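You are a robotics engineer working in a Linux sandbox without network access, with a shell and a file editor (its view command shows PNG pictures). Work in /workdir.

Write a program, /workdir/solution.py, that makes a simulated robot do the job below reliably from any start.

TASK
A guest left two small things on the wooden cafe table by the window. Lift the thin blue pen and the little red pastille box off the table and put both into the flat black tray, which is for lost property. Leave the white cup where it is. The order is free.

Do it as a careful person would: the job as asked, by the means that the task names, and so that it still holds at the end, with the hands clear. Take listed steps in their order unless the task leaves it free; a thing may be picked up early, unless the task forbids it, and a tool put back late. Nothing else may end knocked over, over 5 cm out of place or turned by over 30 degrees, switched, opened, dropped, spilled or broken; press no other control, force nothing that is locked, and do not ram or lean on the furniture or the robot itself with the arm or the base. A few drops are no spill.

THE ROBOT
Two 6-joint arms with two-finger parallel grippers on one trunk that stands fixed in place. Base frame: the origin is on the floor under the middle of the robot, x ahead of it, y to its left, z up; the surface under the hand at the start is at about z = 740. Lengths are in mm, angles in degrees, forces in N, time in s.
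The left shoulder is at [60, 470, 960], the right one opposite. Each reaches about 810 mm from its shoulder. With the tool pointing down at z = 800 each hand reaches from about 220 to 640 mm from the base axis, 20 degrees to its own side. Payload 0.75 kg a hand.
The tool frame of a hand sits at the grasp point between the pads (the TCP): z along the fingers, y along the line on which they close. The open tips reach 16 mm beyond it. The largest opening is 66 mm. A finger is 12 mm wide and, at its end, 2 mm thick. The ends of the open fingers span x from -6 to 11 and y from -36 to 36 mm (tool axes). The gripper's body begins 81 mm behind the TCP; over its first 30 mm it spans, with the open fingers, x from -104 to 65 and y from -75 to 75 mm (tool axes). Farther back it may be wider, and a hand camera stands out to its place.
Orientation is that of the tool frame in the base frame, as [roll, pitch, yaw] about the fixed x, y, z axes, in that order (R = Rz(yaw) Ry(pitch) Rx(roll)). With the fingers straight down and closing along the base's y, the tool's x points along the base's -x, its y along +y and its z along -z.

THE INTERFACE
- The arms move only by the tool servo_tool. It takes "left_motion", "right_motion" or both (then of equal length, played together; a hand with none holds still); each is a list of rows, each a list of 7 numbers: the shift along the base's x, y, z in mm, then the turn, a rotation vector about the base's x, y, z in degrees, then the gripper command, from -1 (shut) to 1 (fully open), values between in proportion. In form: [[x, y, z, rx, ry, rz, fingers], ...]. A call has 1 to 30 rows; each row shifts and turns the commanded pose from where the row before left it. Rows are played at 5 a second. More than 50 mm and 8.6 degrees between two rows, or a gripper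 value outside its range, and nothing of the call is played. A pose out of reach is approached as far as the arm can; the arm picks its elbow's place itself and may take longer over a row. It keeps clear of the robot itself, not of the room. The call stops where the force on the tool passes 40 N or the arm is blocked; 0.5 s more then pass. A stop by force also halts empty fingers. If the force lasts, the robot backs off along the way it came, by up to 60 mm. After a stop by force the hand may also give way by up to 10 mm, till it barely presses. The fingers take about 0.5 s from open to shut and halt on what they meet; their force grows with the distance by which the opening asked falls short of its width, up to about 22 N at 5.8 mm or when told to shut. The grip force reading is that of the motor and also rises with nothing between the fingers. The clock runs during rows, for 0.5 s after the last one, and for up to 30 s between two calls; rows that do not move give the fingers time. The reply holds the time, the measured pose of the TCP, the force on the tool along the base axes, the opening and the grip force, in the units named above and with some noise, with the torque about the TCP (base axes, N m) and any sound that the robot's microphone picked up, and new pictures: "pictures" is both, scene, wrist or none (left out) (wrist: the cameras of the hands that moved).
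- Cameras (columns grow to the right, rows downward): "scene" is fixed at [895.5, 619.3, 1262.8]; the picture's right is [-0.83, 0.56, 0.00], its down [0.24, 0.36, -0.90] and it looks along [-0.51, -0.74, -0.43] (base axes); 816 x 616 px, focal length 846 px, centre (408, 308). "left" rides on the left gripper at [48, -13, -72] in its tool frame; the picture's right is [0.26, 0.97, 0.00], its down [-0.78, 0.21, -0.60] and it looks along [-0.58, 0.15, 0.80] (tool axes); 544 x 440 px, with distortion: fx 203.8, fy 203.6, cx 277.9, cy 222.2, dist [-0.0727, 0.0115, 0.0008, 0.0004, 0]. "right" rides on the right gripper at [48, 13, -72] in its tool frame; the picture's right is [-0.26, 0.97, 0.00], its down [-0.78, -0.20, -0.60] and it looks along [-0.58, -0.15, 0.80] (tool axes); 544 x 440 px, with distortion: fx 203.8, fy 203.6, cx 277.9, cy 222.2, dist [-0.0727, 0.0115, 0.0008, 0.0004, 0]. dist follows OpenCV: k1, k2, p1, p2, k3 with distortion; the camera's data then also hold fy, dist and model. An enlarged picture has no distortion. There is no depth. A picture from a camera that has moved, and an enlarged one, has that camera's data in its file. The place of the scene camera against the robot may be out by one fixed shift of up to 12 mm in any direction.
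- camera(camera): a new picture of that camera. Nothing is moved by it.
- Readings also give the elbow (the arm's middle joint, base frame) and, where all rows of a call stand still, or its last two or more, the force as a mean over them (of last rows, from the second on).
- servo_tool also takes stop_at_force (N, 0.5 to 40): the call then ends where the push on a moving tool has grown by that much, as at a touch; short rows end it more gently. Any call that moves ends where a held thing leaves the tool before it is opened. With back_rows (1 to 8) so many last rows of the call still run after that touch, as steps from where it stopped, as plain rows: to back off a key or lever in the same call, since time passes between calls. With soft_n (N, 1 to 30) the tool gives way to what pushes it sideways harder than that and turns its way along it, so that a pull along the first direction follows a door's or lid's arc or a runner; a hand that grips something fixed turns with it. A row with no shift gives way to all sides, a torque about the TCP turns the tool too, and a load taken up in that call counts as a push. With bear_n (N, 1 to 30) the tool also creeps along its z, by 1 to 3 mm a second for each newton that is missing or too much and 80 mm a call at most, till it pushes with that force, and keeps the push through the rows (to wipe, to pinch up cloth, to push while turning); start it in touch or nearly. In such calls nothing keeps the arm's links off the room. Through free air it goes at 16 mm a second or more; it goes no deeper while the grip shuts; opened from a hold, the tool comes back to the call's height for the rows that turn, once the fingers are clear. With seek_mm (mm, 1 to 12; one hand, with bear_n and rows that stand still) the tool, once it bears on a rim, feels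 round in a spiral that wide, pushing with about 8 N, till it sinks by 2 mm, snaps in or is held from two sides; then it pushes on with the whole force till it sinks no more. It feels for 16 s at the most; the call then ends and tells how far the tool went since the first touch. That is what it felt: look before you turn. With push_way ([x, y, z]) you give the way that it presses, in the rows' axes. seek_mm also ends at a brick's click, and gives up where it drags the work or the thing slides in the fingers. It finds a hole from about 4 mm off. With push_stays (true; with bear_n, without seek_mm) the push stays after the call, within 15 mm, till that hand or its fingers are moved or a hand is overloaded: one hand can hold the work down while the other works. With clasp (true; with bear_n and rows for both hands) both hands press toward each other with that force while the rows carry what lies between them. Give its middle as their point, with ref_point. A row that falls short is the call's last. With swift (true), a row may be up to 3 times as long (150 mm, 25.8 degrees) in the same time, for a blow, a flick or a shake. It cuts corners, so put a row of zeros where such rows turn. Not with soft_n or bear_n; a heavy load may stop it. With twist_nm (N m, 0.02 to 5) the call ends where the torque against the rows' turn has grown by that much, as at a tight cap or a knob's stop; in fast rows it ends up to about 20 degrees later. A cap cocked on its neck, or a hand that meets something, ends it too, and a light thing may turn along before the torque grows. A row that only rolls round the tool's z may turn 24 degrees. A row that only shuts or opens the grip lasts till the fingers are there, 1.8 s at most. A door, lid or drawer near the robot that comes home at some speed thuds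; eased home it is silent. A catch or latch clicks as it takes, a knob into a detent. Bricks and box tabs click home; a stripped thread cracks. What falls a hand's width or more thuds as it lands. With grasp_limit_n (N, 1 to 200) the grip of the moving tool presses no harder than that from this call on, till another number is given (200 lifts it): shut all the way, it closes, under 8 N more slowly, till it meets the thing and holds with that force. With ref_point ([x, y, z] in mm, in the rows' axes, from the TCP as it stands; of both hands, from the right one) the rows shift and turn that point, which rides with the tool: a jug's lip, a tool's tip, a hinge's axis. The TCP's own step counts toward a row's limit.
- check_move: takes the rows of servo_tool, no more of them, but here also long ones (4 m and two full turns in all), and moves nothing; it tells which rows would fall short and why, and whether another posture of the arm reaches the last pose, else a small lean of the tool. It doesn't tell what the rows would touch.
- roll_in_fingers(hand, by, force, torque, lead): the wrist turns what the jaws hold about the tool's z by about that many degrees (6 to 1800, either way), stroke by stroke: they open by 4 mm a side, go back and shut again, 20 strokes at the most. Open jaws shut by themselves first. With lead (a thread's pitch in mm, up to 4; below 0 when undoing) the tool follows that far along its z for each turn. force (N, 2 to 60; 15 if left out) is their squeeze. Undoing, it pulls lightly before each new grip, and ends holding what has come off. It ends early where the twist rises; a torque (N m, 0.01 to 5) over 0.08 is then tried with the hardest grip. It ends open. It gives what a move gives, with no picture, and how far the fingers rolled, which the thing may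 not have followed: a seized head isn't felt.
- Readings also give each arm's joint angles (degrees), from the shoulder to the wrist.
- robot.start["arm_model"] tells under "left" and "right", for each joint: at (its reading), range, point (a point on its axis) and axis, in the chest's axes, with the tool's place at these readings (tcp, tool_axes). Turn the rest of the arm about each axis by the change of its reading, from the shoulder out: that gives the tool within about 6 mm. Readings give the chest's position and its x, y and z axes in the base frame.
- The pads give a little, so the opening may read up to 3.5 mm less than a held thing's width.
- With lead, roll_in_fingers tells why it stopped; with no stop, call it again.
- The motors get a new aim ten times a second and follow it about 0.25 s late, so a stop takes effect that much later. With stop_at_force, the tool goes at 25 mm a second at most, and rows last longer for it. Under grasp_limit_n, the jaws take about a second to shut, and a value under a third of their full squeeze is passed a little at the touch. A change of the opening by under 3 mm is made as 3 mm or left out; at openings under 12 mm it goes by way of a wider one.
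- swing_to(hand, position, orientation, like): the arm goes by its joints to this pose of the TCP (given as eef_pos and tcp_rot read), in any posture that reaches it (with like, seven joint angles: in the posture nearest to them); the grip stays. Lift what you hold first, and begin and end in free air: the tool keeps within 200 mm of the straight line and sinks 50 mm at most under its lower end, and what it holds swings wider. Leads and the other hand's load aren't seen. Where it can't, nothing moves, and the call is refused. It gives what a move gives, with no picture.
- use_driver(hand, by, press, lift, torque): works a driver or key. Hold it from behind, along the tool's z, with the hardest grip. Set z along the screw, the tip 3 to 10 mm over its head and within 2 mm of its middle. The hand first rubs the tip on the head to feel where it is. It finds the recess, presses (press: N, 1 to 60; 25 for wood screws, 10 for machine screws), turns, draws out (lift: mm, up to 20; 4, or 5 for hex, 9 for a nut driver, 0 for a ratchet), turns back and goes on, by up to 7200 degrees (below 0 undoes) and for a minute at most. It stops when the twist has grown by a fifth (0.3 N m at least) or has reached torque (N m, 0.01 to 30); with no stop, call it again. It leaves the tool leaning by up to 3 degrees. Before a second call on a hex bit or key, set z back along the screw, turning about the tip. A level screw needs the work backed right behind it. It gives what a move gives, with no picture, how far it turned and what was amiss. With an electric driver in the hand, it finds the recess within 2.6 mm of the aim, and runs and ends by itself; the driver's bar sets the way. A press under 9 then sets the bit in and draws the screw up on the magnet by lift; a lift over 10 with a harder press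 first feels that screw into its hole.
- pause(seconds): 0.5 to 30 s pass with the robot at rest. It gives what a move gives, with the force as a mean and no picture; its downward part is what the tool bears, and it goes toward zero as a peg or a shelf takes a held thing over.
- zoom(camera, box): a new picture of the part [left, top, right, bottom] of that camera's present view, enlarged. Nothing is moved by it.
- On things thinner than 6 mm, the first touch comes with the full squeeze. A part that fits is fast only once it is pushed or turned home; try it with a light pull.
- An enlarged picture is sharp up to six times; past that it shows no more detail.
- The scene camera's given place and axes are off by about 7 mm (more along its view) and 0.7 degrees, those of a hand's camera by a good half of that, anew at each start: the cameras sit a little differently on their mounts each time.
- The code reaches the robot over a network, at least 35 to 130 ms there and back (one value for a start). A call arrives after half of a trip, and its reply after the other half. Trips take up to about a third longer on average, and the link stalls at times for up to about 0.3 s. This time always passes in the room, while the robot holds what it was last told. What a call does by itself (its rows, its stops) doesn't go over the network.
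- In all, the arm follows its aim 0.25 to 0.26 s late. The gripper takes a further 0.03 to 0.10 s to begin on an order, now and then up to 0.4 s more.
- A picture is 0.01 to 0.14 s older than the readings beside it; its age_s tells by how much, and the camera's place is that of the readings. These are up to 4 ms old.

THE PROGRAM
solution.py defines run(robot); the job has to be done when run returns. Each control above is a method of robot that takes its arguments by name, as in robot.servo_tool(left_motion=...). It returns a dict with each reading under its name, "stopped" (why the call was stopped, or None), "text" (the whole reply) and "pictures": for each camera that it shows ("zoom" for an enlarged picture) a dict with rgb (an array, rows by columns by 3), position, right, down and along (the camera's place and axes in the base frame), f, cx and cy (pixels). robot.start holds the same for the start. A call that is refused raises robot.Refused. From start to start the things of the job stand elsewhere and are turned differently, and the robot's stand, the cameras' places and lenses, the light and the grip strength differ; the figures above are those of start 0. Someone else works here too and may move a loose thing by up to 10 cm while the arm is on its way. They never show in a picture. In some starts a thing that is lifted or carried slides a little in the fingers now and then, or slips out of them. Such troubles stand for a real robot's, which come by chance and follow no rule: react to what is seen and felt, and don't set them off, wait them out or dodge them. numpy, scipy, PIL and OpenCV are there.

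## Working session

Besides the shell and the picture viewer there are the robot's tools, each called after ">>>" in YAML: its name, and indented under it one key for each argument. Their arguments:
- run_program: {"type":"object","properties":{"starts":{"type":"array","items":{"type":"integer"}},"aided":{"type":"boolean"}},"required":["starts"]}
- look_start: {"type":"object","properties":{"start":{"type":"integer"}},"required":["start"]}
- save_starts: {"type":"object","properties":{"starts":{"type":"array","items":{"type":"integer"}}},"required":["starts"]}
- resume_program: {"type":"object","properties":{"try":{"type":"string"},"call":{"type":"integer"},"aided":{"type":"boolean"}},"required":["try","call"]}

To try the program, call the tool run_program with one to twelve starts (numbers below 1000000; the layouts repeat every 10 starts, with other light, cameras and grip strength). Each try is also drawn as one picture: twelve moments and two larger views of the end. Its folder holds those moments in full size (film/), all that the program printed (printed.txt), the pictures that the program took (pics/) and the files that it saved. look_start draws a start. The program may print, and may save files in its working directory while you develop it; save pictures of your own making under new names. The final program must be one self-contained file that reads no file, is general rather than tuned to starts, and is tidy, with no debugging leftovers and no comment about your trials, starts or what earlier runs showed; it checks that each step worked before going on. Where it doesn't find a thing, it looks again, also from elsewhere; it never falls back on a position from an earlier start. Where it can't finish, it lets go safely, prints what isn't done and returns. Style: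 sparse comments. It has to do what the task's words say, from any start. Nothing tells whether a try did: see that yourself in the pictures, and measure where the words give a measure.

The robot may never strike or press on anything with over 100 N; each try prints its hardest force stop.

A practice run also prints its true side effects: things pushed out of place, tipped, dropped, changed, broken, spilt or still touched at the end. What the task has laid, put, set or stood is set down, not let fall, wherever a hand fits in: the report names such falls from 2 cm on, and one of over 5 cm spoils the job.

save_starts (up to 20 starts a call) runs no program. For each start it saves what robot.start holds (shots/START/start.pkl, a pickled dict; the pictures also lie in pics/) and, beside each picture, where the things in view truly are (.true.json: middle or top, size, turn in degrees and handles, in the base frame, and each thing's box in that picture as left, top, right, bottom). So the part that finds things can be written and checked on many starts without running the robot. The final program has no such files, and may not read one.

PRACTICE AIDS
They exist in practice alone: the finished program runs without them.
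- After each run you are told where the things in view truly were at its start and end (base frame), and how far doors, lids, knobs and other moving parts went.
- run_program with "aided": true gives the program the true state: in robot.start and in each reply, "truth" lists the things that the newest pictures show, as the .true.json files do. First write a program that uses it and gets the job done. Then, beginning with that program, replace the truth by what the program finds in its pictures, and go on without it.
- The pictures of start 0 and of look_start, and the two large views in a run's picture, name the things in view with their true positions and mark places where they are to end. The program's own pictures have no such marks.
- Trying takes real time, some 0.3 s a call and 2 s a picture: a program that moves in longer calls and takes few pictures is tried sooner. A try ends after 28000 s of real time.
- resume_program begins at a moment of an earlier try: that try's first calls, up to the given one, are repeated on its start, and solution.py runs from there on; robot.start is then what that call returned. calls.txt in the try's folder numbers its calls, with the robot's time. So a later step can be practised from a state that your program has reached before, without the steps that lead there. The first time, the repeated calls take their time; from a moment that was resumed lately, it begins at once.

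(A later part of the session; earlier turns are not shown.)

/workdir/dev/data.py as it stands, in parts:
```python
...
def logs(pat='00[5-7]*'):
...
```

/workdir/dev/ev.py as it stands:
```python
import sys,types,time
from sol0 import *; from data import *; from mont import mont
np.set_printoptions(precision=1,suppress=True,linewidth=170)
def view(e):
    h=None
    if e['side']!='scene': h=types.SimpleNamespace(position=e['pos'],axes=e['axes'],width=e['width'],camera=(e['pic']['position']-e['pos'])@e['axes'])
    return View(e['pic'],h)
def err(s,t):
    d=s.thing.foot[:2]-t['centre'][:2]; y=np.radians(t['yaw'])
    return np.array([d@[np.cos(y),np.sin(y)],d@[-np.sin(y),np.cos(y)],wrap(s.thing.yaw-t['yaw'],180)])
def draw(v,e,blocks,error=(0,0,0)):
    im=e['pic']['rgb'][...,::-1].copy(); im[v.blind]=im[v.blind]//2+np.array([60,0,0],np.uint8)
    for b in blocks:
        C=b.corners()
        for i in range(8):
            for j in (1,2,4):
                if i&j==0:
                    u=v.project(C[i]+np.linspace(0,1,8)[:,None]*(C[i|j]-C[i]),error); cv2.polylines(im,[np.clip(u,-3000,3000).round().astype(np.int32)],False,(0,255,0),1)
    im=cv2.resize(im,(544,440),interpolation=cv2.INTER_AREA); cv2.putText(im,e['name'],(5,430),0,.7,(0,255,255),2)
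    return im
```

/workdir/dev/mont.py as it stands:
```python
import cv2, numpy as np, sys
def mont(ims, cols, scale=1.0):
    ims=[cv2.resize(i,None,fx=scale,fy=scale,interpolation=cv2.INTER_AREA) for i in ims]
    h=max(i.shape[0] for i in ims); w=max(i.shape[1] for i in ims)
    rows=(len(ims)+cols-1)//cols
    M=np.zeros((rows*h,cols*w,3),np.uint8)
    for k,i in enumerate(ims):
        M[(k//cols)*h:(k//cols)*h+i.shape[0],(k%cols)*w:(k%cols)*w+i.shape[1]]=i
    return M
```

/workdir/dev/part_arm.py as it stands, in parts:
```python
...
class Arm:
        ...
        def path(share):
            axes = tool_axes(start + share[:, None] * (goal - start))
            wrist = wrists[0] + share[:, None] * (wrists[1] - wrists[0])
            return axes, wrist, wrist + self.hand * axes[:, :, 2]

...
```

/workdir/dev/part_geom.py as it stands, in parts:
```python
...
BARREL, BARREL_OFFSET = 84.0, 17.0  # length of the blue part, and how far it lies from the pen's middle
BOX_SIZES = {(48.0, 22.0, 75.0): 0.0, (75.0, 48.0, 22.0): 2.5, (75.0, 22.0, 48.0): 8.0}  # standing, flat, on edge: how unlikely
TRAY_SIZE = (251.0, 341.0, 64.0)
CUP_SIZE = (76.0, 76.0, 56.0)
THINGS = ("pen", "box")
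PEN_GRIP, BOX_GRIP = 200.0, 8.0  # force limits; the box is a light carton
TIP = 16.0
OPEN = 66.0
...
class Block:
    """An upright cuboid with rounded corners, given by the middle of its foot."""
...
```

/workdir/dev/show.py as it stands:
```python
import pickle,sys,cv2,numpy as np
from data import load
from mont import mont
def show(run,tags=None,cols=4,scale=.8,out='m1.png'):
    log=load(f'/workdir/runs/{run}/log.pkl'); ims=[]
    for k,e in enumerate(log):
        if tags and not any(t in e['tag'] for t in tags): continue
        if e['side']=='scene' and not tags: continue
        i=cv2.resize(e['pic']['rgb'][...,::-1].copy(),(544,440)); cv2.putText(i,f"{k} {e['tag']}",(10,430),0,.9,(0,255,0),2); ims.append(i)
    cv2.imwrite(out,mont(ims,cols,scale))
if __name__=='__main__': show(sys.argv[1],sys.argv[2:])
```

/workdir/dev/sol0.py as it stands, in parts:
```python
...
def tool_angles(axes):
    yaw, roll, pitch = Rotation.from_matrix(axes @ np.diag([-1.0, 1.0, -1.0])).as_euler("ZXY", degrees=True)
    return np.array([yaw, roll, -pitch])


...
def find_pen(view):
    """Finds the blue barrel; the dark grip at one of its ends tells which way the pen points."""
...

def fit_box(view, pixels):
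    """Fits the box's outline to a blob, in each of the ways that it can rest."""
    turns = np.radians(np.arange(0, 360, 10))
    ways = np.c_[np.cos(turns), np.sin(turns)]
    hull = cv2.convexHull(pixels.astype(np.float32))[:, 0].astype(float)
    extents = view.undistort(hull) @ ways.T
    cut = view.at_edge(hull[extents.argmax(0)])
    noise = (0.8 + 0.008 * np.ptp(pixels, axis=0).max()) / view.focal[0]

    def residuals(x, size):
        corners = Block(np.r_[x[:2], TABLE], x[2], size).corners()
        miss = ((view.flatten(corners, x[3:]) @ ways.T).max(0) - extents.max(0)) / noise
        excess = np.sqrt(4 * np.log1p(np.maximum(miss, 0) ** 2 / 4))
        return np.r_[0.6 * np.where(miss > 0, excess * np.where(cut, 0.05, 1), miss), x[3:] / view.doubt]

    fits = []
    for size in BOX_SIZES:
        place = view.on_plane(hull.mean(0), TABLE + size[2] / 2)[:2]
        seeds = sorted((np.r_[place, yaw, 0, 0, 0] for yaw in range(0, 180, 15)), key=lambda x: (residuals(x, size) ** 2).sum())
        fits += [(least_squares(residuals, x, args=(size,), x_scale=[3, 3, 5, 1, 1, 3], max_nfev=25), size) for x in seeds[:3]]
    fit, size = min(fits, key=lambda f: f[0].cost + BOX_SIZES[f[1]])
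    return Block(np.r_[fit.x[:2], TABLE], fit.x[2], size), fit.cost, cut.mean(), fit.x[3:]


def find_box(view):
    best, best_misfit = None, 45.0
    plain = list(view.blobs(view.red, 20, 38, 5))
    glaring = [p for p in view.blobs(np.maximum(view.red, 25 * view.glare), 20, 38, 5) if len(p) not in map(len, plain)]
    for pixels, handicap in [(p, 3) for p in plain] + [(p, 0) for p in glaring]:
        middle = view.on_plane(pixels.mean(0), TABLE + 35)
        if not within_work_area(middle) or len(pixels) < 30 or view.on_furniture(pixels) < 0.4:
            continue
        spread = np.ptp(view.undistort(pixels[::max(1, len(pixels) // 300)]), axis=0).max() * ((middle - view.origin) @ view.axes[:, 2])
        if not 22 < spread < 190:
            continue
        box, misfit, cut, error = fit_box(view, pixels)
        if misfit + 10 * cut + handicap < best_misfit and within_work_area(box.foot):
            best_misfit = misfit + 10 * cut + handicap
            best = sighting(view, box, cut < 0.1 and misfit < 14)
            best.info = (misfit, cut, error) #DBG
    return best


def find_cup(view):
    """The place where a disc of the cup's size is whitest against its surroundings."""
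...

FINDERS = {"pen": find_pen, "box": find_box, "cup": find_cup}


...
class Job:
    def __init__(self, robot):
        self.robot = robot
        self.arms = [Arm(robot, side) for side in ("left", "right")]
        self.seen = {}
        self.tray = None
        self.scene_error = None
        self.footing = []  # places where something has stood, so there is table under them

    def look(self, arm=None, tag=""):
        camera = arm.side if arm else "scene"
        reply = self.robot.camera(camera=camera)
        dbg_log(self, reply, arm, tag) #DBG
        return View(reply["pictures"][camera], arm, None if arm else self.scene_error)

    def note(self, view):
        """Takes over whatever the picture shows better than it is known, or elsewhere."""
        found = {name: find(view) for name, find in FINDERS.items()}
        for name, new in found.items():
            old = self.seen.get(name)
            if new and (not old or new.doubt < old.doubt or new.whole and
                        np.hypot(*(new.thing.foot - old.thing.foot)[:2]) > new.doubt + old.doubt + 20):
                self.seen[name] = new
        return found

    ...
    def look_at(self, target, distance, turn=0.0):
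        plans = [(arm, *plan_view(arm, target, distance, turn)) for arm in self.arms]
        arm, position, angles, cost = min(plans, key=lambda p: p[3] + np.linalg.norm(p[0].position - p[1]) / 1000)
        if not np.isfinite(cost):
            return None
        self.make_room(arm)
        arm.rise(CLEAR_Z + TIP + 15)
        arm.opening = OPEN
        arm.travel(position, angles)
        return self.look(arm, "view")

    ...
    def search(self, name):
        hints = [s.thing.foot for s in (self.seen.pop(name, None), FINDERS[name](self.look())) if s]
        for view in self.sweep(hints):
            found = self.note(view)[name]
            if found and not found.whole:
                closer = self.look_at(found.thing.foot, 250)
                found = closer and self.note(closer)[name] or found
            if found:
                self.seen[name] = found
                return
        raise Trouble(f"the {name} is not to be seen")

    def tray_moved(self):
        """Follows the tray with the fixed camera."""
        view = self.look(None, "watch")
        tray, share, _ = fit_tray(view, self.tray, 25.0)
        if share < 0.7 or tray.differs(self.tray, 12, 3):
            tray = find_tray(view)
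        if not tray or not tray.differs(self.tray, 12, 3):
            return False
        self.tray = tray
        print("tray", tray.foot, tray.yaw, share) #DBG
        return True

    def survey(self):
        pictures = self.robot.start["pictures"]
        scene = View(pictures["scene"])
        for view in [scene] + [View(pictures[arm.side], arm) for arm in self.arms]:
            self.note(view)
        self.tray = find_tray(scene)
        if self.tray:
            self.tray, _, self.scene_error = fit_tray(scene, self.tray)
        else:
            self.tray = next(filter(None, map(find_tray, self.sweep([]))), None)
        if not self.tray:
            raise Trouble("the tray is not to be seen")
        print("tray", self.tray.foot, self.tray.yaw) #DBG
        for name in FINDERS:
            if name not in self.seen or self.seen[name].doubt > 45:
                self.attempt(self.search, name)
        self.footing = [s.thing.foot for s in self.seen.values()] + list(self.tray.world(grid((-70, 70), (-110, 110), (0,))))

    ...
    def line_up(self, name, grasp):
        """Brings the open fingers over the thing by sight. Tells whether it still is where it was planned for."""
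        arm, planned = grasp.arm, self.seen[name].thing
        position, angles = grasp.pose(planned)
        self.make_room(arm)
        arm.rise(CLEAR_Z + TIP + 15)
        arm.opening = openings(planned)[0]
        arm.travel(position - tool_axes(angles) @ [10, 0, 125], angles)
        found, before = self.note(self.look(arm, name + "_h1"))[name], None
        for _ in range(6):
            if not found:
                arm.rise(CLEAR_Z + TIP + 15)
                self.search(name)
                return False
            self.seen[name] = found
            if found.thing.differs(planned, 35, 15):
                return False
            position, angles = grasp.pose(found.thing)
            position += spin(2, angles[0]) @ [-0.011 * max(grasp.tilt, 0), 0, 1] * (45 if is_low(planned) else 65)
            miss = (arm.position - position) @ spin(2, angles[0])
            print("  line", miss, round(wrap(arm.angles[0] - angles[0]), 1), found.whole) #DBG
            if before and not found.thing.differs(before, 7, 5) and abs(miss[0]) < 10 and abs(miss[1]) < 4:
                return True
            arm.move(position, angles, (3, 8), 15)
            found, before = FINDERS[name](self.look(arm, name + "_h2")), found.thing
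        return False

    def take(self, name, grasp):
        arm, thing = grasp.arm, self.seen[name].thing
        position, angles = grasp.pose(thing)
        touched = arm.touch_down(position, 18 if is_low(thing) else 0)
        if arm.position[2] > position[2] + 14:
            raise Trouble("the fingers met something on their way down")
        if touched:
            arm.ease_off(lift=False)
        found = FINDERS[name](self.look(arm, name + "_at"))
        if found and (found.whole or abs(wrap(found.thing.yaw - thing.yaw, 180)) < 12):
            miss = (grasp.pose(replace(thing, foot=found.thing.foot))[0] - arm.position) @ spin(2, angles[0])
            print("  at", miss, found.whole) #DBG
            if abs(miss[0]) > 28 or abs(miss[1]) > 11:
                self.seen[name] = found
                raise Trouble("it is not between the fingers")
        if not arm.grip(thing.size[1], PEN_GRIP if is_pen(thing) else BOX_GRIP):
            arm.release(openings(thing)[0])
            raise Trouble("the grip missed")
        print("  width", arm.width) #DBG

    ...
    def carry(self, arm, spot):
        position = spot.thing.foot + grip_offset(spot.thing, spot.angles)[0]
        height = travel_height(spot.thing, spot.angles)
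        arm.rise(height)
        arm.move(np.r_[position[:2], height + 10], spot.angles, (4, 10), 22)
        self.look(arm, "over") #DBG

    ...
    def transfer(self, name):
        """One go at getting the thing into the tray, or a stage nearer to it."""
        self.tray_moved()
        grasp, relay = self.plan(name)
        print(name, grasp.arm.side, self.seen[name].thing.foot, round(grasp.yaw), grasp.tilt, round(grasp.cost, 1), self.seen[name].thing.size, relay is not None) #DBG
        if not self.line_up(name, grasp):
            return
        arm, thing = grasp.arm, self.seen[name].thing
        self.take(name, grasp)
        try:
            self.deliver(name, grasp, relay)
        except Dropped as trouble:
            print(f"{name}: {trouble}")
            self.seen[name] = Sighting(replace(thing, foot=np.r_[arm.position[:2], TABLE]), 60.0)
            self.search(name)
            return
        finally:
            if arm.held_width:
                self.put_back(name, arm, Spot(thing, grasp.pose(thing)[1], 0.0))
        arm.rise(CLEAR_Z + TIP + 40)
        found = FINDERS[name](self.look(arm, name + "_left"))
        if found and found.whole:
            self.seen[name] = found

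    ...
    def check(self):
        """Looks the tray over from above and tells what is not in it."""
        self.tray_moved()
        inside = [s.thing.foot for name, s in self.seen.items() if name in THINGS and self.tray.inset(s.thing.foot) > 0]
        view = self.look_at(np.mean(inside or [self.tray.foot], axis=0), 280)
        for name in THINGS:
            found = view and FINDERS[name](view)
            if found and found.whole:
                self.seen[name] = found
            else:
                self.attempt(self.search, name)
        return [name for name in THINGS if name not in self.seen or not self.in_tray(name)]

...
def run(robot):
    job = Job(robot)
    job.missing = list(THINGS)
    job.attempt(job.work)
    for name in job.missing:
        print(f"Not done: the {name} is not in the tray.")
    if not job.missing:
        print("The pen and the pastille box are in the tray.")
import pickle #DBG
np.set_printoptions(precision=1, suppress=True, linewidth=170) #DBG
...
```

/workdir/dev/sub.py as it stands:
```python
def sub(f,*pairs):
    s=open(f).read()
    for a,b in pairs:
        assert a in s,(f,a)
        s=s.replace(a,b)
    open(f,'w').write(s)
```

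>>> run_program:
  starts: [21,22,26,29]
  aided: true

```text
start 21: the program ran to its end; ended at 150 s after 140 calls; force stops 0; side effects: none; picture: runs/013_start21/film.png
truly, at the start (base frame, mm): pen middle [363.0, 272.0, 745.0], turned 19.0 degrees; letter tray middle [687.0, 120.0, 772.0], turned 2.0 degrees; rosehip pastille box middle [313.0, -34.0, 777.0], turned -116.0 degrees; espresso cup middle [470.0, -175.0, 768.0], turned -90.0 degrees
truly, at the end (base frame, mm): pen middle [683.0, 222.0, 748.0], turned 154.0 degrees; letter tray middle [687.0, 120.0, 772.0], turned 2.0 degrees; rosehip pastille box middle [648.0, 157.0, 781.0], turned -25.0 degrees; espresso cup middle [470.0, -175.0, 768.0], turned -90.0 degrees
tray [688.9 127.5 740. ] 2.6786826187622768
pen left [370.9 286.3 740. ] 197 35.0 5.1 (142.0, 11.0, 10.0) False
  line [-61.   -6.6  64.7] -0.0 True
  line [-1.4 -2.8 -3. ] 0.0 True
  at [ 0.9  3.  -0.9] True
  width 9.0
  spot [695.8 205.9 743.5] [10.6 78.1  3.5] [-28.6   8.   35. ] 1.6
  down [ 1.6 -0.4  3.8]
in_tray pen 51 0.5
box left [311.8 -37.1 740. ] 240 30.0 2.0 (48.0, 22.0, 75.0) False
  line [-32.6  -1.1  50.2] 0.6 True
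  line [ 5.9  0.7 -0.7] -3.0 True
  at [-9.8  1.6  2.7] False
  width 21.4
  spot [655.9 152.  743.5] [-31.8  26.    3.5] [-28.6   0.   30. ] 1.2
  down [ 0.  -1.  12.5]
in_tray box 65 0.07
in_tray pen 34 0.05
in_tray box 55 0.08
The pen and the pastille box are in the tray.

start 22: the program ran to its end; ended at 147 s after 141 calls; force stops 0; side effects: none; picture: runs/013_start22/film.png
truly, at the start (base frame, mm): pen middle [292.0, 250.0, 745.0], turned 37.0 degrees; letter tray middle [548.0, 163.0, 772.0], turned -5.0 degrees; rosehip pastille box middle [357.0, 28.0, 777.0], turned -153.0 degrees; espresso cup middle [470.0, -232.0, 768.0], turned -90.0 degrees
truly, at the end (base frame, mm): pen middle [552.0, 217.0, 749.0], turned -37.0 degrees; letter tray middle [548.0, 163.0, 772.0], turned -5.0 degrees; rosehip pastille box middle [572.0, 71.0, 781.0], turned 114.0 degrees; espresso cup middle [470.0, -232.0, 768.0], turned -90.0 degrees
tray [547.8 154.5 740. ] -4.138290713249348
pen left [302.9 245.  740. ] 37 0.0 0.0 (142.0, 11.0, 10.0) False
  line [ 20.7 -17.6  89.7] -3.5 True
  line [-7.9  1.3 -0.4] 0.1 True
  at [ 1.9 -4.   0. ] True
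  width 8.6
  spot [552.6 222.  743.5] [-0.  67.6  3.5] [-32.9   0.    0. ] 0.0
  down [ 2.2 -0.7  0.6]
in_tray pen 37 0.05
box left [368.7  32.4 740. ] 32 35.0 2.2 (48.0, 22.0, 75.0) False
  line [-25.2 -10.4  36.1] 0.1 True
  line [-2.   3.7 -1.2] -0.8 True
  at [ 1.3 -4.1  1.3] True
  width 21.4
  spot [573.9  74.4 743.5] [ 31.8 -78.1   3.5] [-62.9   0.   35. ] 0.0
  down [ 0.6 -0.8  4.1]
in_tray box 66 0.5
in_tray pen 30 0.05
in_tray box 73 0.11
The pen and the pastille box are in the tray.

start 26: the program ran to its end; ended at 236 s after 209 calls; force stops 0; side effects: none; picture: runs/013_start26/film.png
truly, at the start (base frame, mm): pen middle [266.0, 65.0, 745.0], turned -12.0 degrees; letter tray middle [591.0, 137.0, 772.0], turned -10.0 degrees; rosehip pastille box middle [399.0, -54.0, 777.0], turned -73.0 degrees; espresso cup middle [483.0, -271.0, 768.0], turned -90.0 degrees
truly, at the end (base frame, mm): pen middle [578.0, 160.0, 749.0], turned 117.0 degrees; letter tray middle [591.0, 137.0, 772.0], turned -10.0 degrees; rosehip pastille box middle [638.0, 218.0, 768.0], turned -112.0 degrees; espresso cup middle [483.0, -271.0, 768.0], turned -90.0 degrees
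tray [597.2 143.7 740. ] 350.04559888249594
pen left [254.3  68.1 740. ] 165 20.0 1.4 (142.0, 11.0, 10.0) False
  line [-11.  -11.5  78.4] -5.3 True
  line [-3.6  3.8  4.6] -1.1 True
  at [ 1.  -0.5 -1.6] True
  width 8.7
  spot [587.6 150.7 743.5] [-10.6   5.2   3.5] [-61.3   0.   20. ] 0.0
  down [ 0.3 -0.3  5.5]
in_tray pen 69 0.05
box left [381. -57. 740.] 282 20.0 0.9 (48.0, 22.0, 75.0) False
  line [-26.9 -12.   65.3] -4.9 True
  line [3.4 0.1 0.7] -0.4 True
  at [-4.1 -0.6  4.2] False
  width 21.4
STOP [398.7 -56.4 902.8] 0.0 stopped in row 7 (left hand): the held thing left the tool; the commanded pose is now the measured one
box: it slipped out of the fingers
box left [400.8 -96.8 740. ] 284 25.0 1.6 (75.0, 22.0, 48.0) False
box left [406.5 -83.1 740. ] 286 25.0 1.5 (48.0, 22.0, 75.0) False
  line [-23.7  -0.8  48.4] -0.7 True
  line [2.2 2.7 0.6] -1.7 True
  at [6.8 3.4 1. ] True
  width 21.4
STOP [405.4 -76.3 830.4] 0.0 stopped in row 5 (left hand): the held thing left the tool; the commanded pose is now the measured one
box: it slipped out of the fingers
box left [400.4 -87.1 740. ] 283 25.0 1.9 (75.0, 22.0, 48.0) False
box left [404.4 -74.  740. ] 286 20.0 2.1 (48.0, 22.0, 75.0) False
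  line [-19.4   1.7  55.6] -0.9 True
  line [ 1.8  0.8 -0.2] -0.2 True
  at [10.   5.3  0.6] True
  width 21.1
  spot [631.6 217.  743.5] [21.2 78.1  3.5] [-16.3   0.   20. ] 0.0
  down [ 2.  -0.8 -1.4]
in_tray box 78 0.08
in_tray pen 69 0.05
in_tray box 82 0.06
The pen and the pastille box are in the tray.

start 29: the program ran to its end; ended at 158 s after 142 calls; force stops 0; side effects: none; picture: runs/013_start29/film.png
truly, at the start (base frame, mm): pen middle [281.0, 57.0, 745.0], turned -127.0 degrees; letter tray middle [571.0, 34.0, 772.0], turned 162.0 degrees; rosehip pastille box middle [401.0, -215.0, 777.0], turned -177.0 degrees; espresso cup middle [471.0, -271.0, 768.0], turned -90.0 degrees
truly, at the end (base frame, mm): pen middle [610.0, 80.0, 748.0], turned -56.0 degrees; letter tray middle [571.0, 34.0, 772.0], turned 162.0 degrees; rosehip pastille box middle [534.0, -46.0, 781.0], turned -131.0 degrees; espresso cup middle [471.0, -271.0, 768.0], turned -90.0 degrees
tray [586.6  19.9 740. ] 163.0951353863395
pen left [286.9  69.1 740. ] 234 30.0 2.8 (142.0, 11.0, 10.0) False
  line [-49.1  -1.6  74.4] 0.3 True
  line [-1.5 -3.5  0.4] 0.7 True
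  at [1.1 1.1 0.3] True
  width 8.7
  spot [616.4  81.5 743.5] [-10.6 -67.6   3.5] [-55.5   8.   30. ] 0.8
  down [ 2.6 -0.5 -0.5]
in_tray pen 54 0.5
box right [ 397.7 -221.6  740. ] 0 20.0 1.8 (48.0, 22.0, 75.0) False
  line [ -8.  -13.6  64.6] 5.2 True
  line [ 2.5  2.5 -1.1] -3.4 True
  at [2.6 0.8 1.5] False
  width 21.7
  spot [533.4 -45.5 743.5] [31.8 78.1  3.5] [42.9  0.  20. ] 0.2
  down [0.9 1.2 1.5]
in_tray box 67 0.38
in_tray pen 38 0.05
in_tray box 64 0.08
The pen and the pastille box are in the tray.
```

View /workdir/runs/013_start26/film.png

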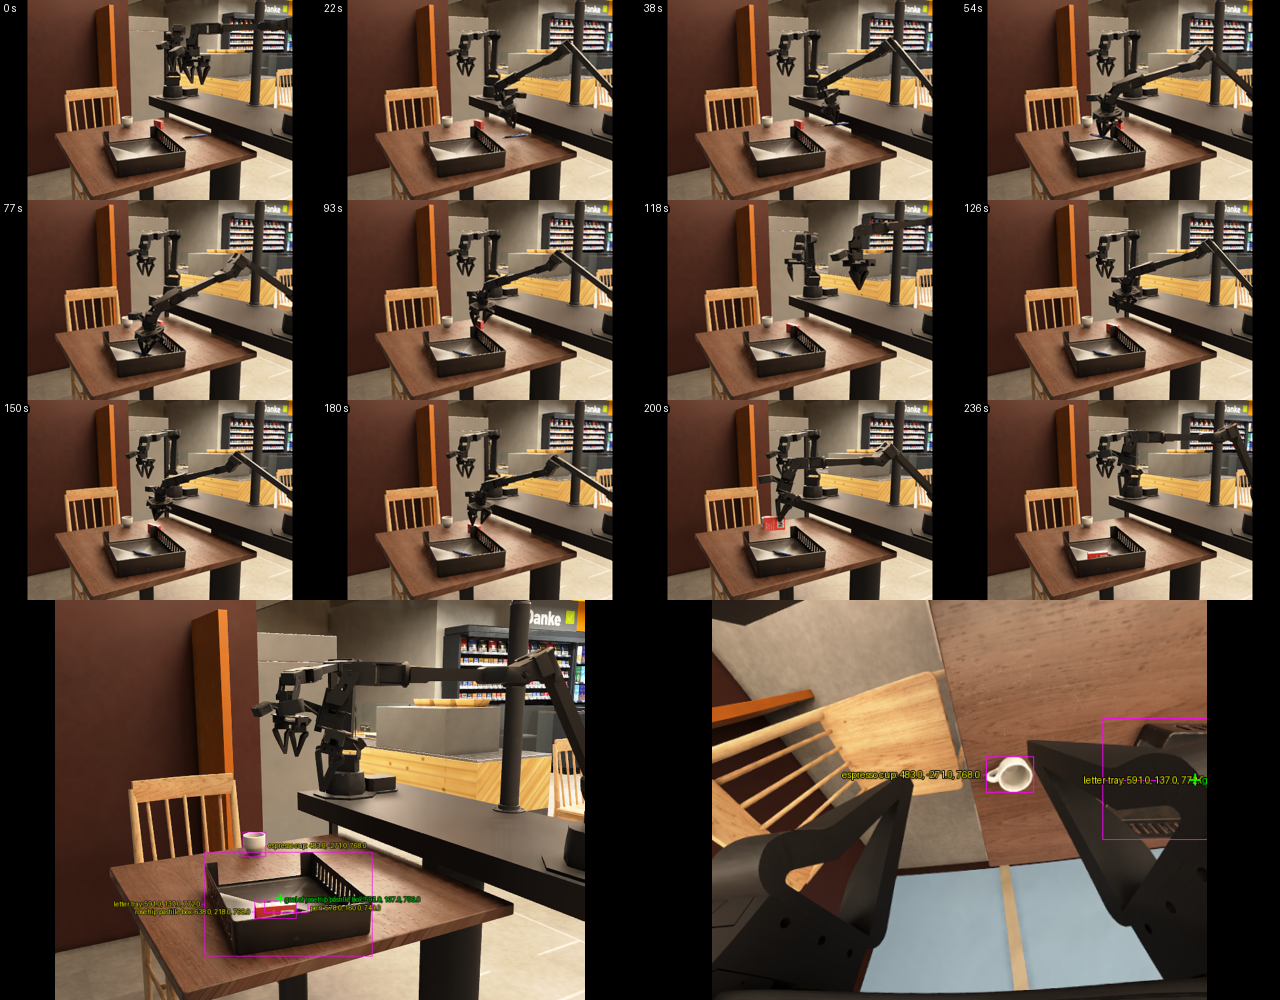

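```bash
cd /workdir/dev && python3 show.py 013_start26 box_h1 box_h2 box_at view box_left over && python3 - <<'E'
from ev import *
import sol0
for e in logs('013_start26'):
    if e['side']!='scene':
        v=view(e); s=find_box(v); t=e['T']['box']
        print(e['name'], e['pos'], tool_angles(e['axes']), t['centre'], t.get('size'), s and (s.thing.size, err(s,t), round(s.doubt,1), s.whole, round(s.info[0],1)))
E
```

```text
13s26_1_view [ 351.  -223.6 1113.9] [40.1  1.  -1.7] [399.0, -54.0, 777.0] [48.0, 22.0, 75.0] ((48.0, 22.0, 75.0), array([  9.6, -18.8,   8.6]), np.float64(46.4), np.False_, np.float64(1.5))
13s26_3_pen_h1 [286.6  63.5 881. ] [164.6  -1.4  22.7] [399.0, -54.0, 777.0] [48.0, 22.0, 75.0] None
13s26_4_pen_h2 [275.6  52.6 807.2] [169.3   0.3  19.3] [399.0, -54.0, 777.0] [48.0, 22.0, 75.0] None
13s26_5_pen_at [261.9  60.1 759.2] [169.6  -0.1  19.7] [399.0, -54.0, 777.0] [48.0, 22.0, 75.0] None
13s26_7_over [585.6 153.9 873.2] [-61.2  -0.6  19.7] [399.0, -54.0, 777.0] [48.0, 22.0, 75.0] ((75.0, 22.0, 48.0), array([ -8.4,   7.2, -16.5]), np.float64(57.4), np.False_, np.float64(5.9))
13s26_9_pen_left [582.3 156.1 903.5] [-61.2  -0.4  20.2] [399.0, -54.0, 777.0] [48.0, 22.0, 75.0] ((48.0, 22.0, 75.0), array([ -7.7,   8.7, -12.2]), np.float64(54.4), np.False_, np.float64(8.8))
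13s26_11_box_h1 [375.7 -19.  921. ] [-77.9   0.8  20.4] [399.0, -54.0, 777.0] [48.0, 22.0, 75.0] ((48.0, 22.0, 75.0), array([ 4.5, -0. , -0. ]), np.float64(14.8), np.True_, np.float64(2.0))
13s26_12_box_h2 [394.  -41.5 856.4] [-72.8   0.2  20.2] [399.0, -54.0, 777.0] [48.0, 22.0, 75.0] ((48.0, 22.0, 75.0), array([ 1.1, -1.1,  0.5]), np.float64(10.0), np.True_, np.float64(1.2))
13s26_13_box_at [396.5 -51.4 786.5] [-72.4   0.3  20.3] [399.0, -54.0, 777.0] [48.0, 22.0, 75.0] ((48.0, 22.0, 75.0), array([-3.7, -2.2,  5. ]), np.float64(8.8), np.False_, np.float64(4.4))
13s26_15_view [ 368.7  -95.2 1015.4] [50.1  0.4  5. ] [414.0, -90.0, 764.0] [48.0, 22.0, 75.0] ((75.0, 22.0, 48.0), array([-2.9, 14.6, -2. ]), np.float64(19.4), np.True_, np.float64(1.3))
13s26_17_box_h1 [384.6 -42.3 879.3] [-75.5  -1.2  24.6] [414.0, -90.0, 764.0] [48.0, 22.0, 75.0] ((48.0, 22.0, 75.0), array([ 8.7,  5.3, -0.1]), np.float64(12.7), np.True_, np.float64(2.9))
13s26_19_box_h1 [393.2 -37.3 903.7] [-74.1  -0.1  24.5] [414.0, -90.0, 764.0] [48.0, 22.0, 75.0] ((48.0, 22.0, 75.0), array([9.9, 4.1, 0.6]), np.float64(14.0), np.True_, np.float64(1.9))
13s26_20_box_h2 [402.2 -60.5 855.9] [-73.    0.4  25.3] [414.0, -90.0, 764.0] [48.0, 22.0, 75.0] ((48.0, 22.0, 75.0), array([10.9,  4.9,  2.7]), np.float64(10.4), np.True_, np.float64(4.4))
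13s26_21_box_at [404.3 -76.  789.3] [-73.1   0.4  25.6] [414.0, -90.0, 764.0] [48.0, 22.0, 75.0] ((75.0, 22.0, 48.0), array([4.6, 1.6, 2.2]), np.float64(6.3), np.True_, np.float64(1.0))
13s26_23_view [ 375.3 -113.7 1015.2] [48.5  0.5  4.9] [410.0, -81.0, 764.0] [48.0, 22.0, 75.0] ((75.0, 22.0, 48.0), array([10.8,  3.4, 88.4]), np.float64(19.6), np.True_, np.float64(2.0))
13s26_25_box_h1 [387.1 -35.  879. ] [-76.5  -1.4  25.1] [410.0, -81.0, 764.0] [48.0, 22.0, 75.0] ((48.0, 22.0, 75.0), array([  3.6,  -8.2, -88.9]), np.float64(12.5), np.True_, np.float64(2.7))
13s26_27_box_h1 [393.8 -39.6 911.3] [-74.5   0.   20.4] [410.0, -81.0, 764.0] [48.0, 22.0, 75.0] ((48.0, 22.0, 75.0), array([  5.7,  -6.9, -88.6]), np.float64(13.9), np.True_, np.float64(3.5))
13s26_28_box_h2 [396.8 -57.3 855.5] [-73.7   0.   19.4] [410.0, -81.0, 764.0] [48.0, 22.0, 75.0] ((48.0, 22.0, 75.0), array([  7. , -10.2, -88.5]), np.float64(10.0), np.True_, np.float64(3.9))
13s26_29_box_at [397.9 -66.9 790.1] [-73.6  -0.1  19.3] [410.0, -81.0, 764.0] [48.0, 22.0, 75.0] ((75.0, 22.0, 48.0), array([  2.3,  -3.3, -87.9]), np.float64(6.1), np.True_, np.float64(0.9))
13s26_31_over [627.3 218.2 927.2] [-15.8   0.3  20. ] [646.0, 215.0, 902.0] [48.0, 22.0, 75.0] None
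13s26_33_box_left [622.2 222.1 903.6] [-16.    0.4  17.7] [638.0, 218.0, 768.0] [48.0, 22.0, 75.0] ((48.0, 22.0, 75.0), array([  7. ,  -3.9, -85.3]), np.float64(12.7), np.True_, np.float64(6.3))
13s26_35_view [ 534.1  216.6 1016.9] [-28.1  -0.4  16.2] [638.0, 218.0, 768.0] [48.0, 22.0, 75.0] ((48.0, 22.0, 75.0), array([ 11.3,  -6.9, -85.9]), np.float64(21.8), np.True_, np.float64(8.2))
```

View /workdir/dev/m1.png

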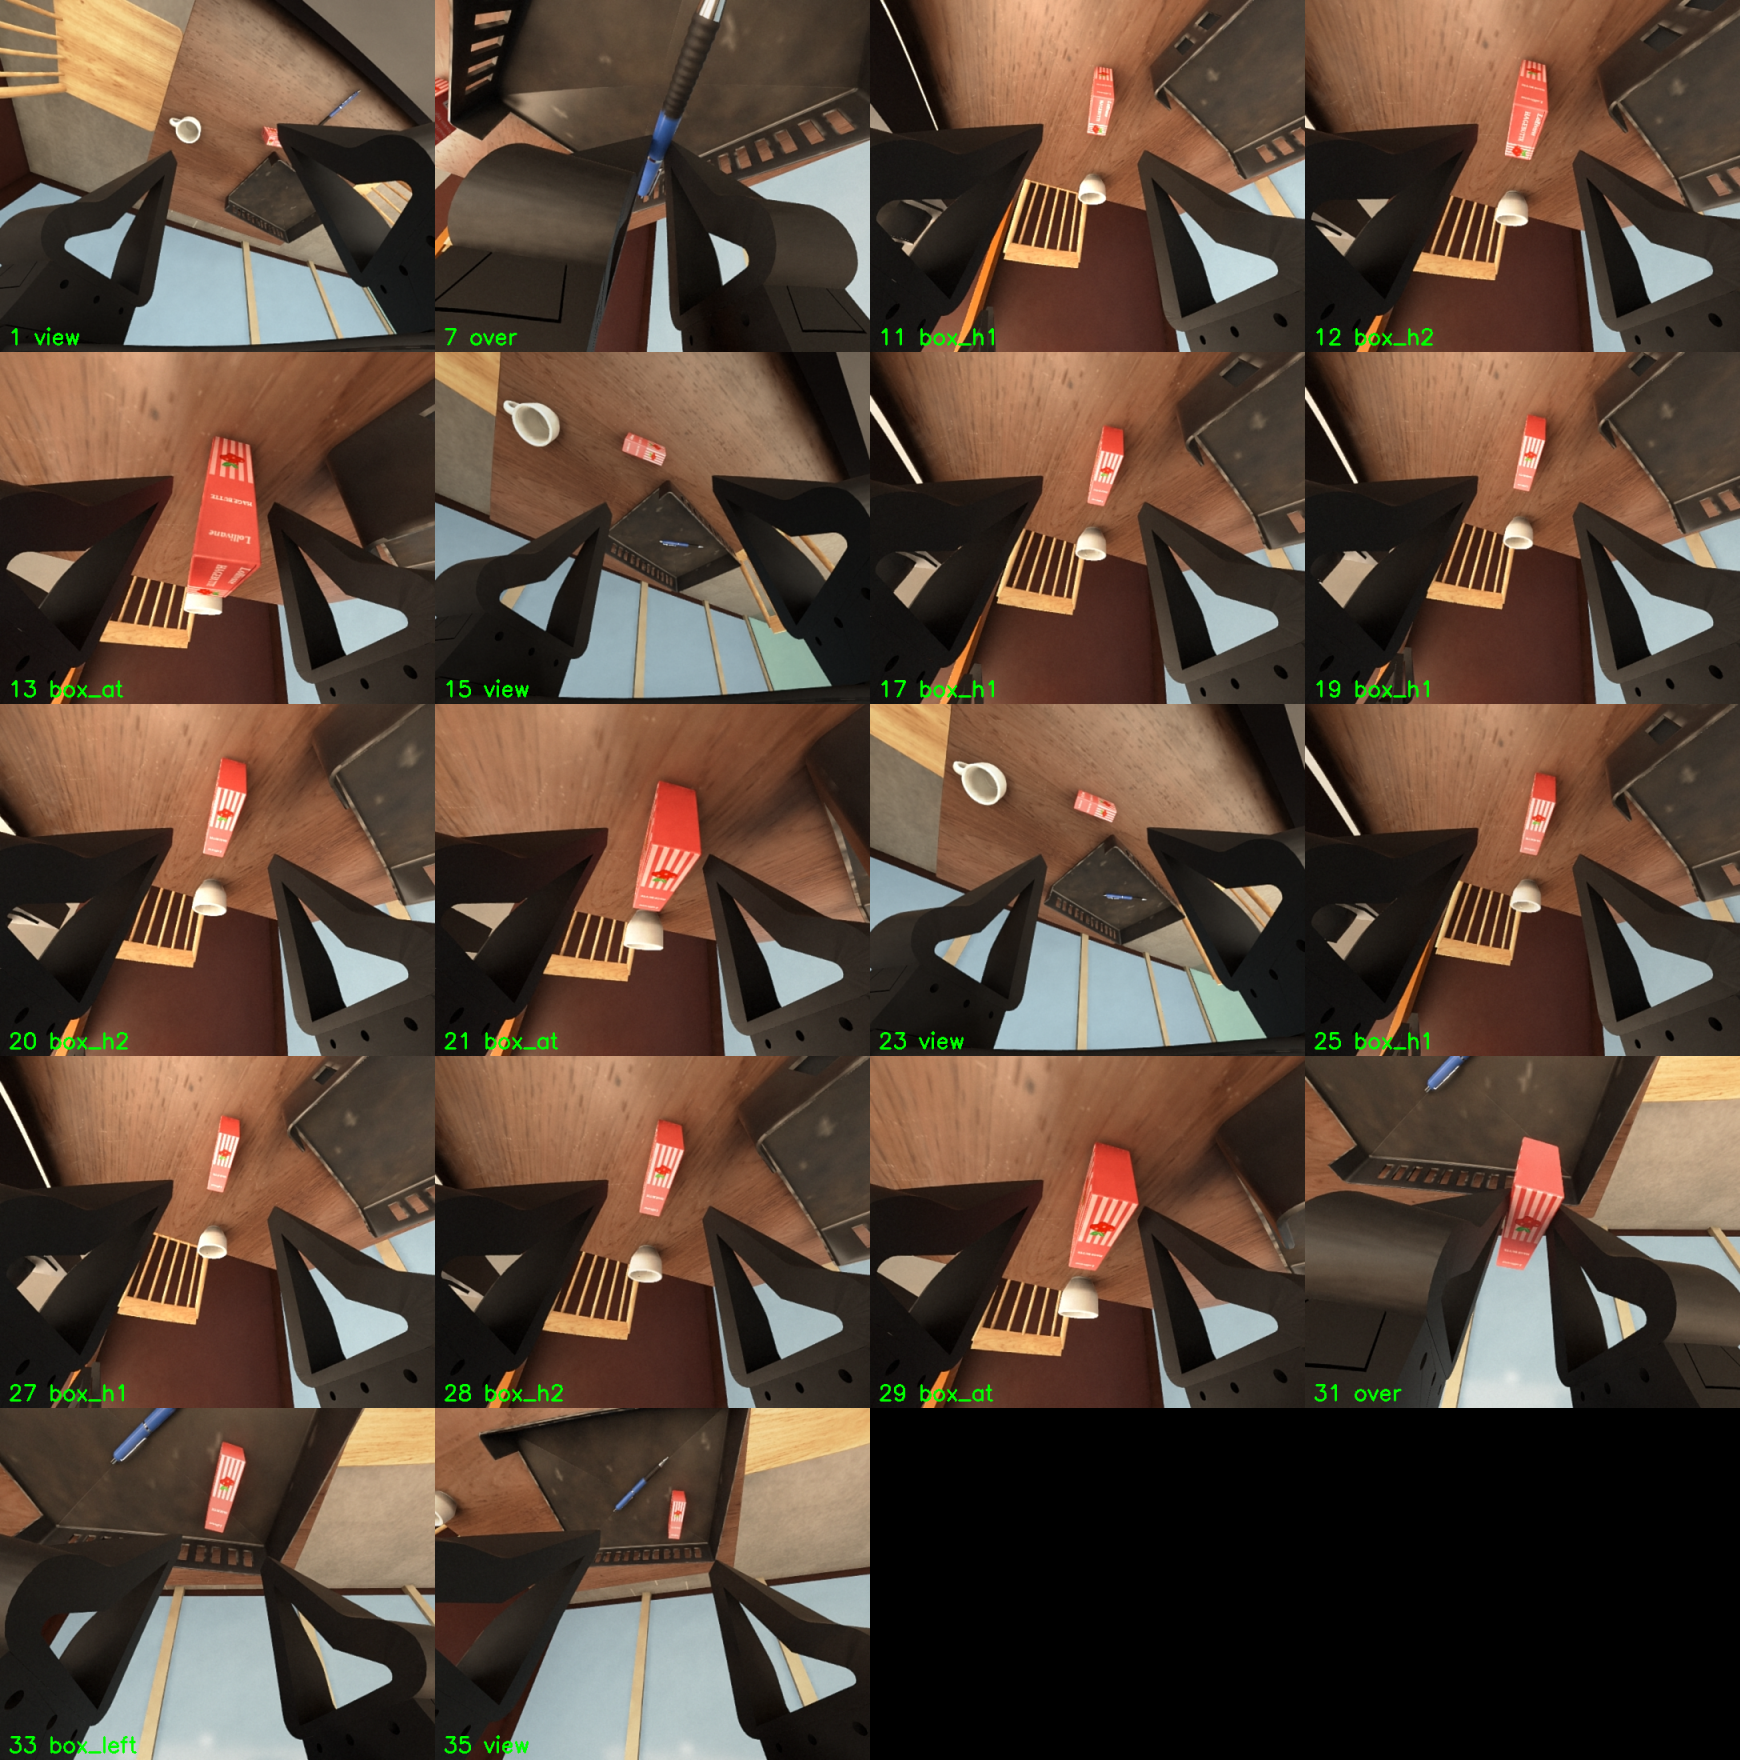

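```bash
cd /workdir/dev && python3 - <<'E'
from sub import sub
import re
sub('part_geom.py',
('BOX_SIZES = {(48.0, 22.0, 75.0): 0.0, (75.0, 48.0, 22.0): 2.5, (75.0, 22.0, 48.0): 8.0}  # standing, flat, on edge: how unlikely',
 'BOX_SIZES = ((48.0, 22.0, 75.0), (75.0, 48.0, 22.0), (75.0, 22.0, 48.0))  # standing, flat, on edge'))
sub('part_find.py',
('''def fit_box(view, pixels):
    """Fits the box's outline to a blob, in each of the ways that it can rest."""''',
'''def fit_box(view, pixels, expected):
    """Fits the box's outline to a blob, in each of the ways that it can rest.

    Seen end on, standing and lying on edge look much alike, so the expected way is favoured.
    """'''),
('''    fit, size = min(fits, key=lambda f: f[0].cost + BOX_SIZES[f[1]])
''','''    likely, bias = (expected.size, 7.0) if expected else (BOX_SIZES[0], 2.5)
    fit, size = min(fits, key=lambda f: f[0].cost + bias * (f[1] != likely))
'''),
('cut.mean(), fit.x[3:]\n','cut.mean()\n'),
('def find_box(view):','def find_box(view, expected=None):'),
('box, misfit, cut, error = fit_box(view, pixels)','box, misfit, cut = fit_box(view, pixels, expected)'),
('best.info = (misfit, cut, error) #DBG','best.info = (misfit, cut) #DBG'),
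('''FINDERS = {"pen": find_pen, "box": find_box, "cup": find_cup}
''','''def find(name, view, expected=None):
    return find_box(view, expected) if name == "box" else find_pen(view) if name == "pen" else find_cup(view)
'''))
sub('part_geom.py',('THINGS = ("pen", "box")\n','THINGS = ("pen", "box")\nLOOSE = THINGS + ("cup",)\n'))
sub('part_job.py',
('''        self.footing = []''','''        self.missing = list(THINGS)
        self.footing = []'''),
('    job.missing = list(THINGS)\n',''),
('def look(self, arm=None, tag=""):','def look(self, arm=None):'),
('dbg_log(self, reply, arm, tag)','dbg_log(self, reply, arm)'),
('def note(self, view):','def note(self, view, expected=None):'),
('found = {name: find(view) for name, find in FINDERS.items()}','found = {name: find(name, view, expected) for name in LOOSE}'),
('self.look(arm, "view")','self.look(arm)'),
('FINDERS[name](self.look()))','find(name, self.look()))'),
('self.look(None, "watch")','self.look()'),
('for name in FINDERS:','for name in LOOSE:'),
('self.note(self.look(arm, name + "_h1"))[name]','self.note(self.look(arm), planned if name == "box" else None)[name]'),
('FINDERS[name](self.look(arm, name + "_h2"))','find(name, self.look(arm), planned)'),
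('FINDERS[name](self.look(arm, name + "_at"))','find(name, self.look(arm), thing)'),
('self.look(arm, "over")','self.look(arm)'),
('FINDERS[name](self.look(arm, name + "_left"))','find(name, self.look(arm), thing)'),
('view and FINDERS[name](view)','view and find(name, view)'),
('''            if abs(miss[0]) > 28 or abs(miss[1]) > 11:
''','''            if abs(miss[0]) > 28 or abs(miss[1]) > 11 or found.whole and found.thing.size[2] < thing.size[2]:
'''),
)
s=open('part_job.py').read()
s=s[:s.index('import pickle #DBG')]
s+='''import pickle, inspect #DBG
np.set_printoptions(precision=1, suppress=True, linewidth=170) #DBG
def dbg(*a): #DBG
    with open("dbg.txt", "a") as f: print(*a, file=f) #DBG
def dbg_log(job, r, arm): #DBG
    side = arm.side if arm else "scene"; a = arm or job.arms[0]; fr = inspect.stack()[2] #DBG
    tag = fr.frame.f_locals.get("name", "") + "_" + fr.function #DBG
    with open("log.pkl", "ab") as f: pickle.dump(dict(tag=tag, side=side, pic=r["pictures"][side], pos=a.position, axes=a.axes, width=a.width, truth=r.get("truth", []), tray=job.tray and (job.tray.foot, job.tray.yaw)), f) #DBG
'''
open('part_job.py','w').write(s)
for f in ('part_job.py','part_arm.py'):
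    L=[l.replace('print(','dbg(') if l.rstrip().endswith('#DBG') and 'dbg.txt' not in l else l for l in open(f)]
    open(f,'w').writelines(L)
E
cat > mk.sh <<'E'
cd /workdir/dev; cat part_geom.py part_view.py part_find.py part_arm.py part_plan.py part_job.py > sol0.py
grep -v '#DBG$' sol0.py > clean.py
if [ "$1" = clean ]; then cp clean.py ../solution.py; else cp sol0.py ../solution.py; fi
E
sh mk.sh; grep -n FINDERS sol0.py; python3 -m pyflakes sol0.py 2>&1 | head; python3 - <<'E'
import sys; sys.path.insert(0,'/workdir/dev')
from ev import *
for run,size in (('013_start26',BOX_SIZES[2]),('011_start1',BOX_SIZES[0])):
  for k,e in enumerate(logs(run)):
    if e['tag'].startswith('box_') and k>14:
        v=view(e); s=find_box(v,Block(np.zeros(3),0,size)); print(e['name'], s and s.thing.size==size, end='; ')
E
```

```text
python3.13: No module named pyflakes
13s26_17_box_h1 True; 13s26_19_box_h1 True; 13s26_20_box_h2 True; 13s26_21_box_at True; 13s26_25_box_h1 True; 13s26_27_box_h1 True; 13s26_28_box_h2 True; 13s26_29_box_at True; 13s26_33_box_left True; 11s1_16_box_h1 True; 11s1_17_box_h2 True; 11s1_19_box_h1 True; 11s1_21_box_h1 True; 11s1_22_box_h2 True; 11s1_24_box_h1 True; 11s1_26_box_h1 True; 11s1_28_box_h1 True; 11s1_30_box_h1 True; 11s1_36_box_h1 True; 11s1_37_box_h2 True; 11s1_38_box_h2 True; 11s1_39_box_h2 True; 11s1_40_box_h2 True; 11s1_41_box_h2 True; 11s1_42_box_at True; 11s1_46_box_left True; 
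```

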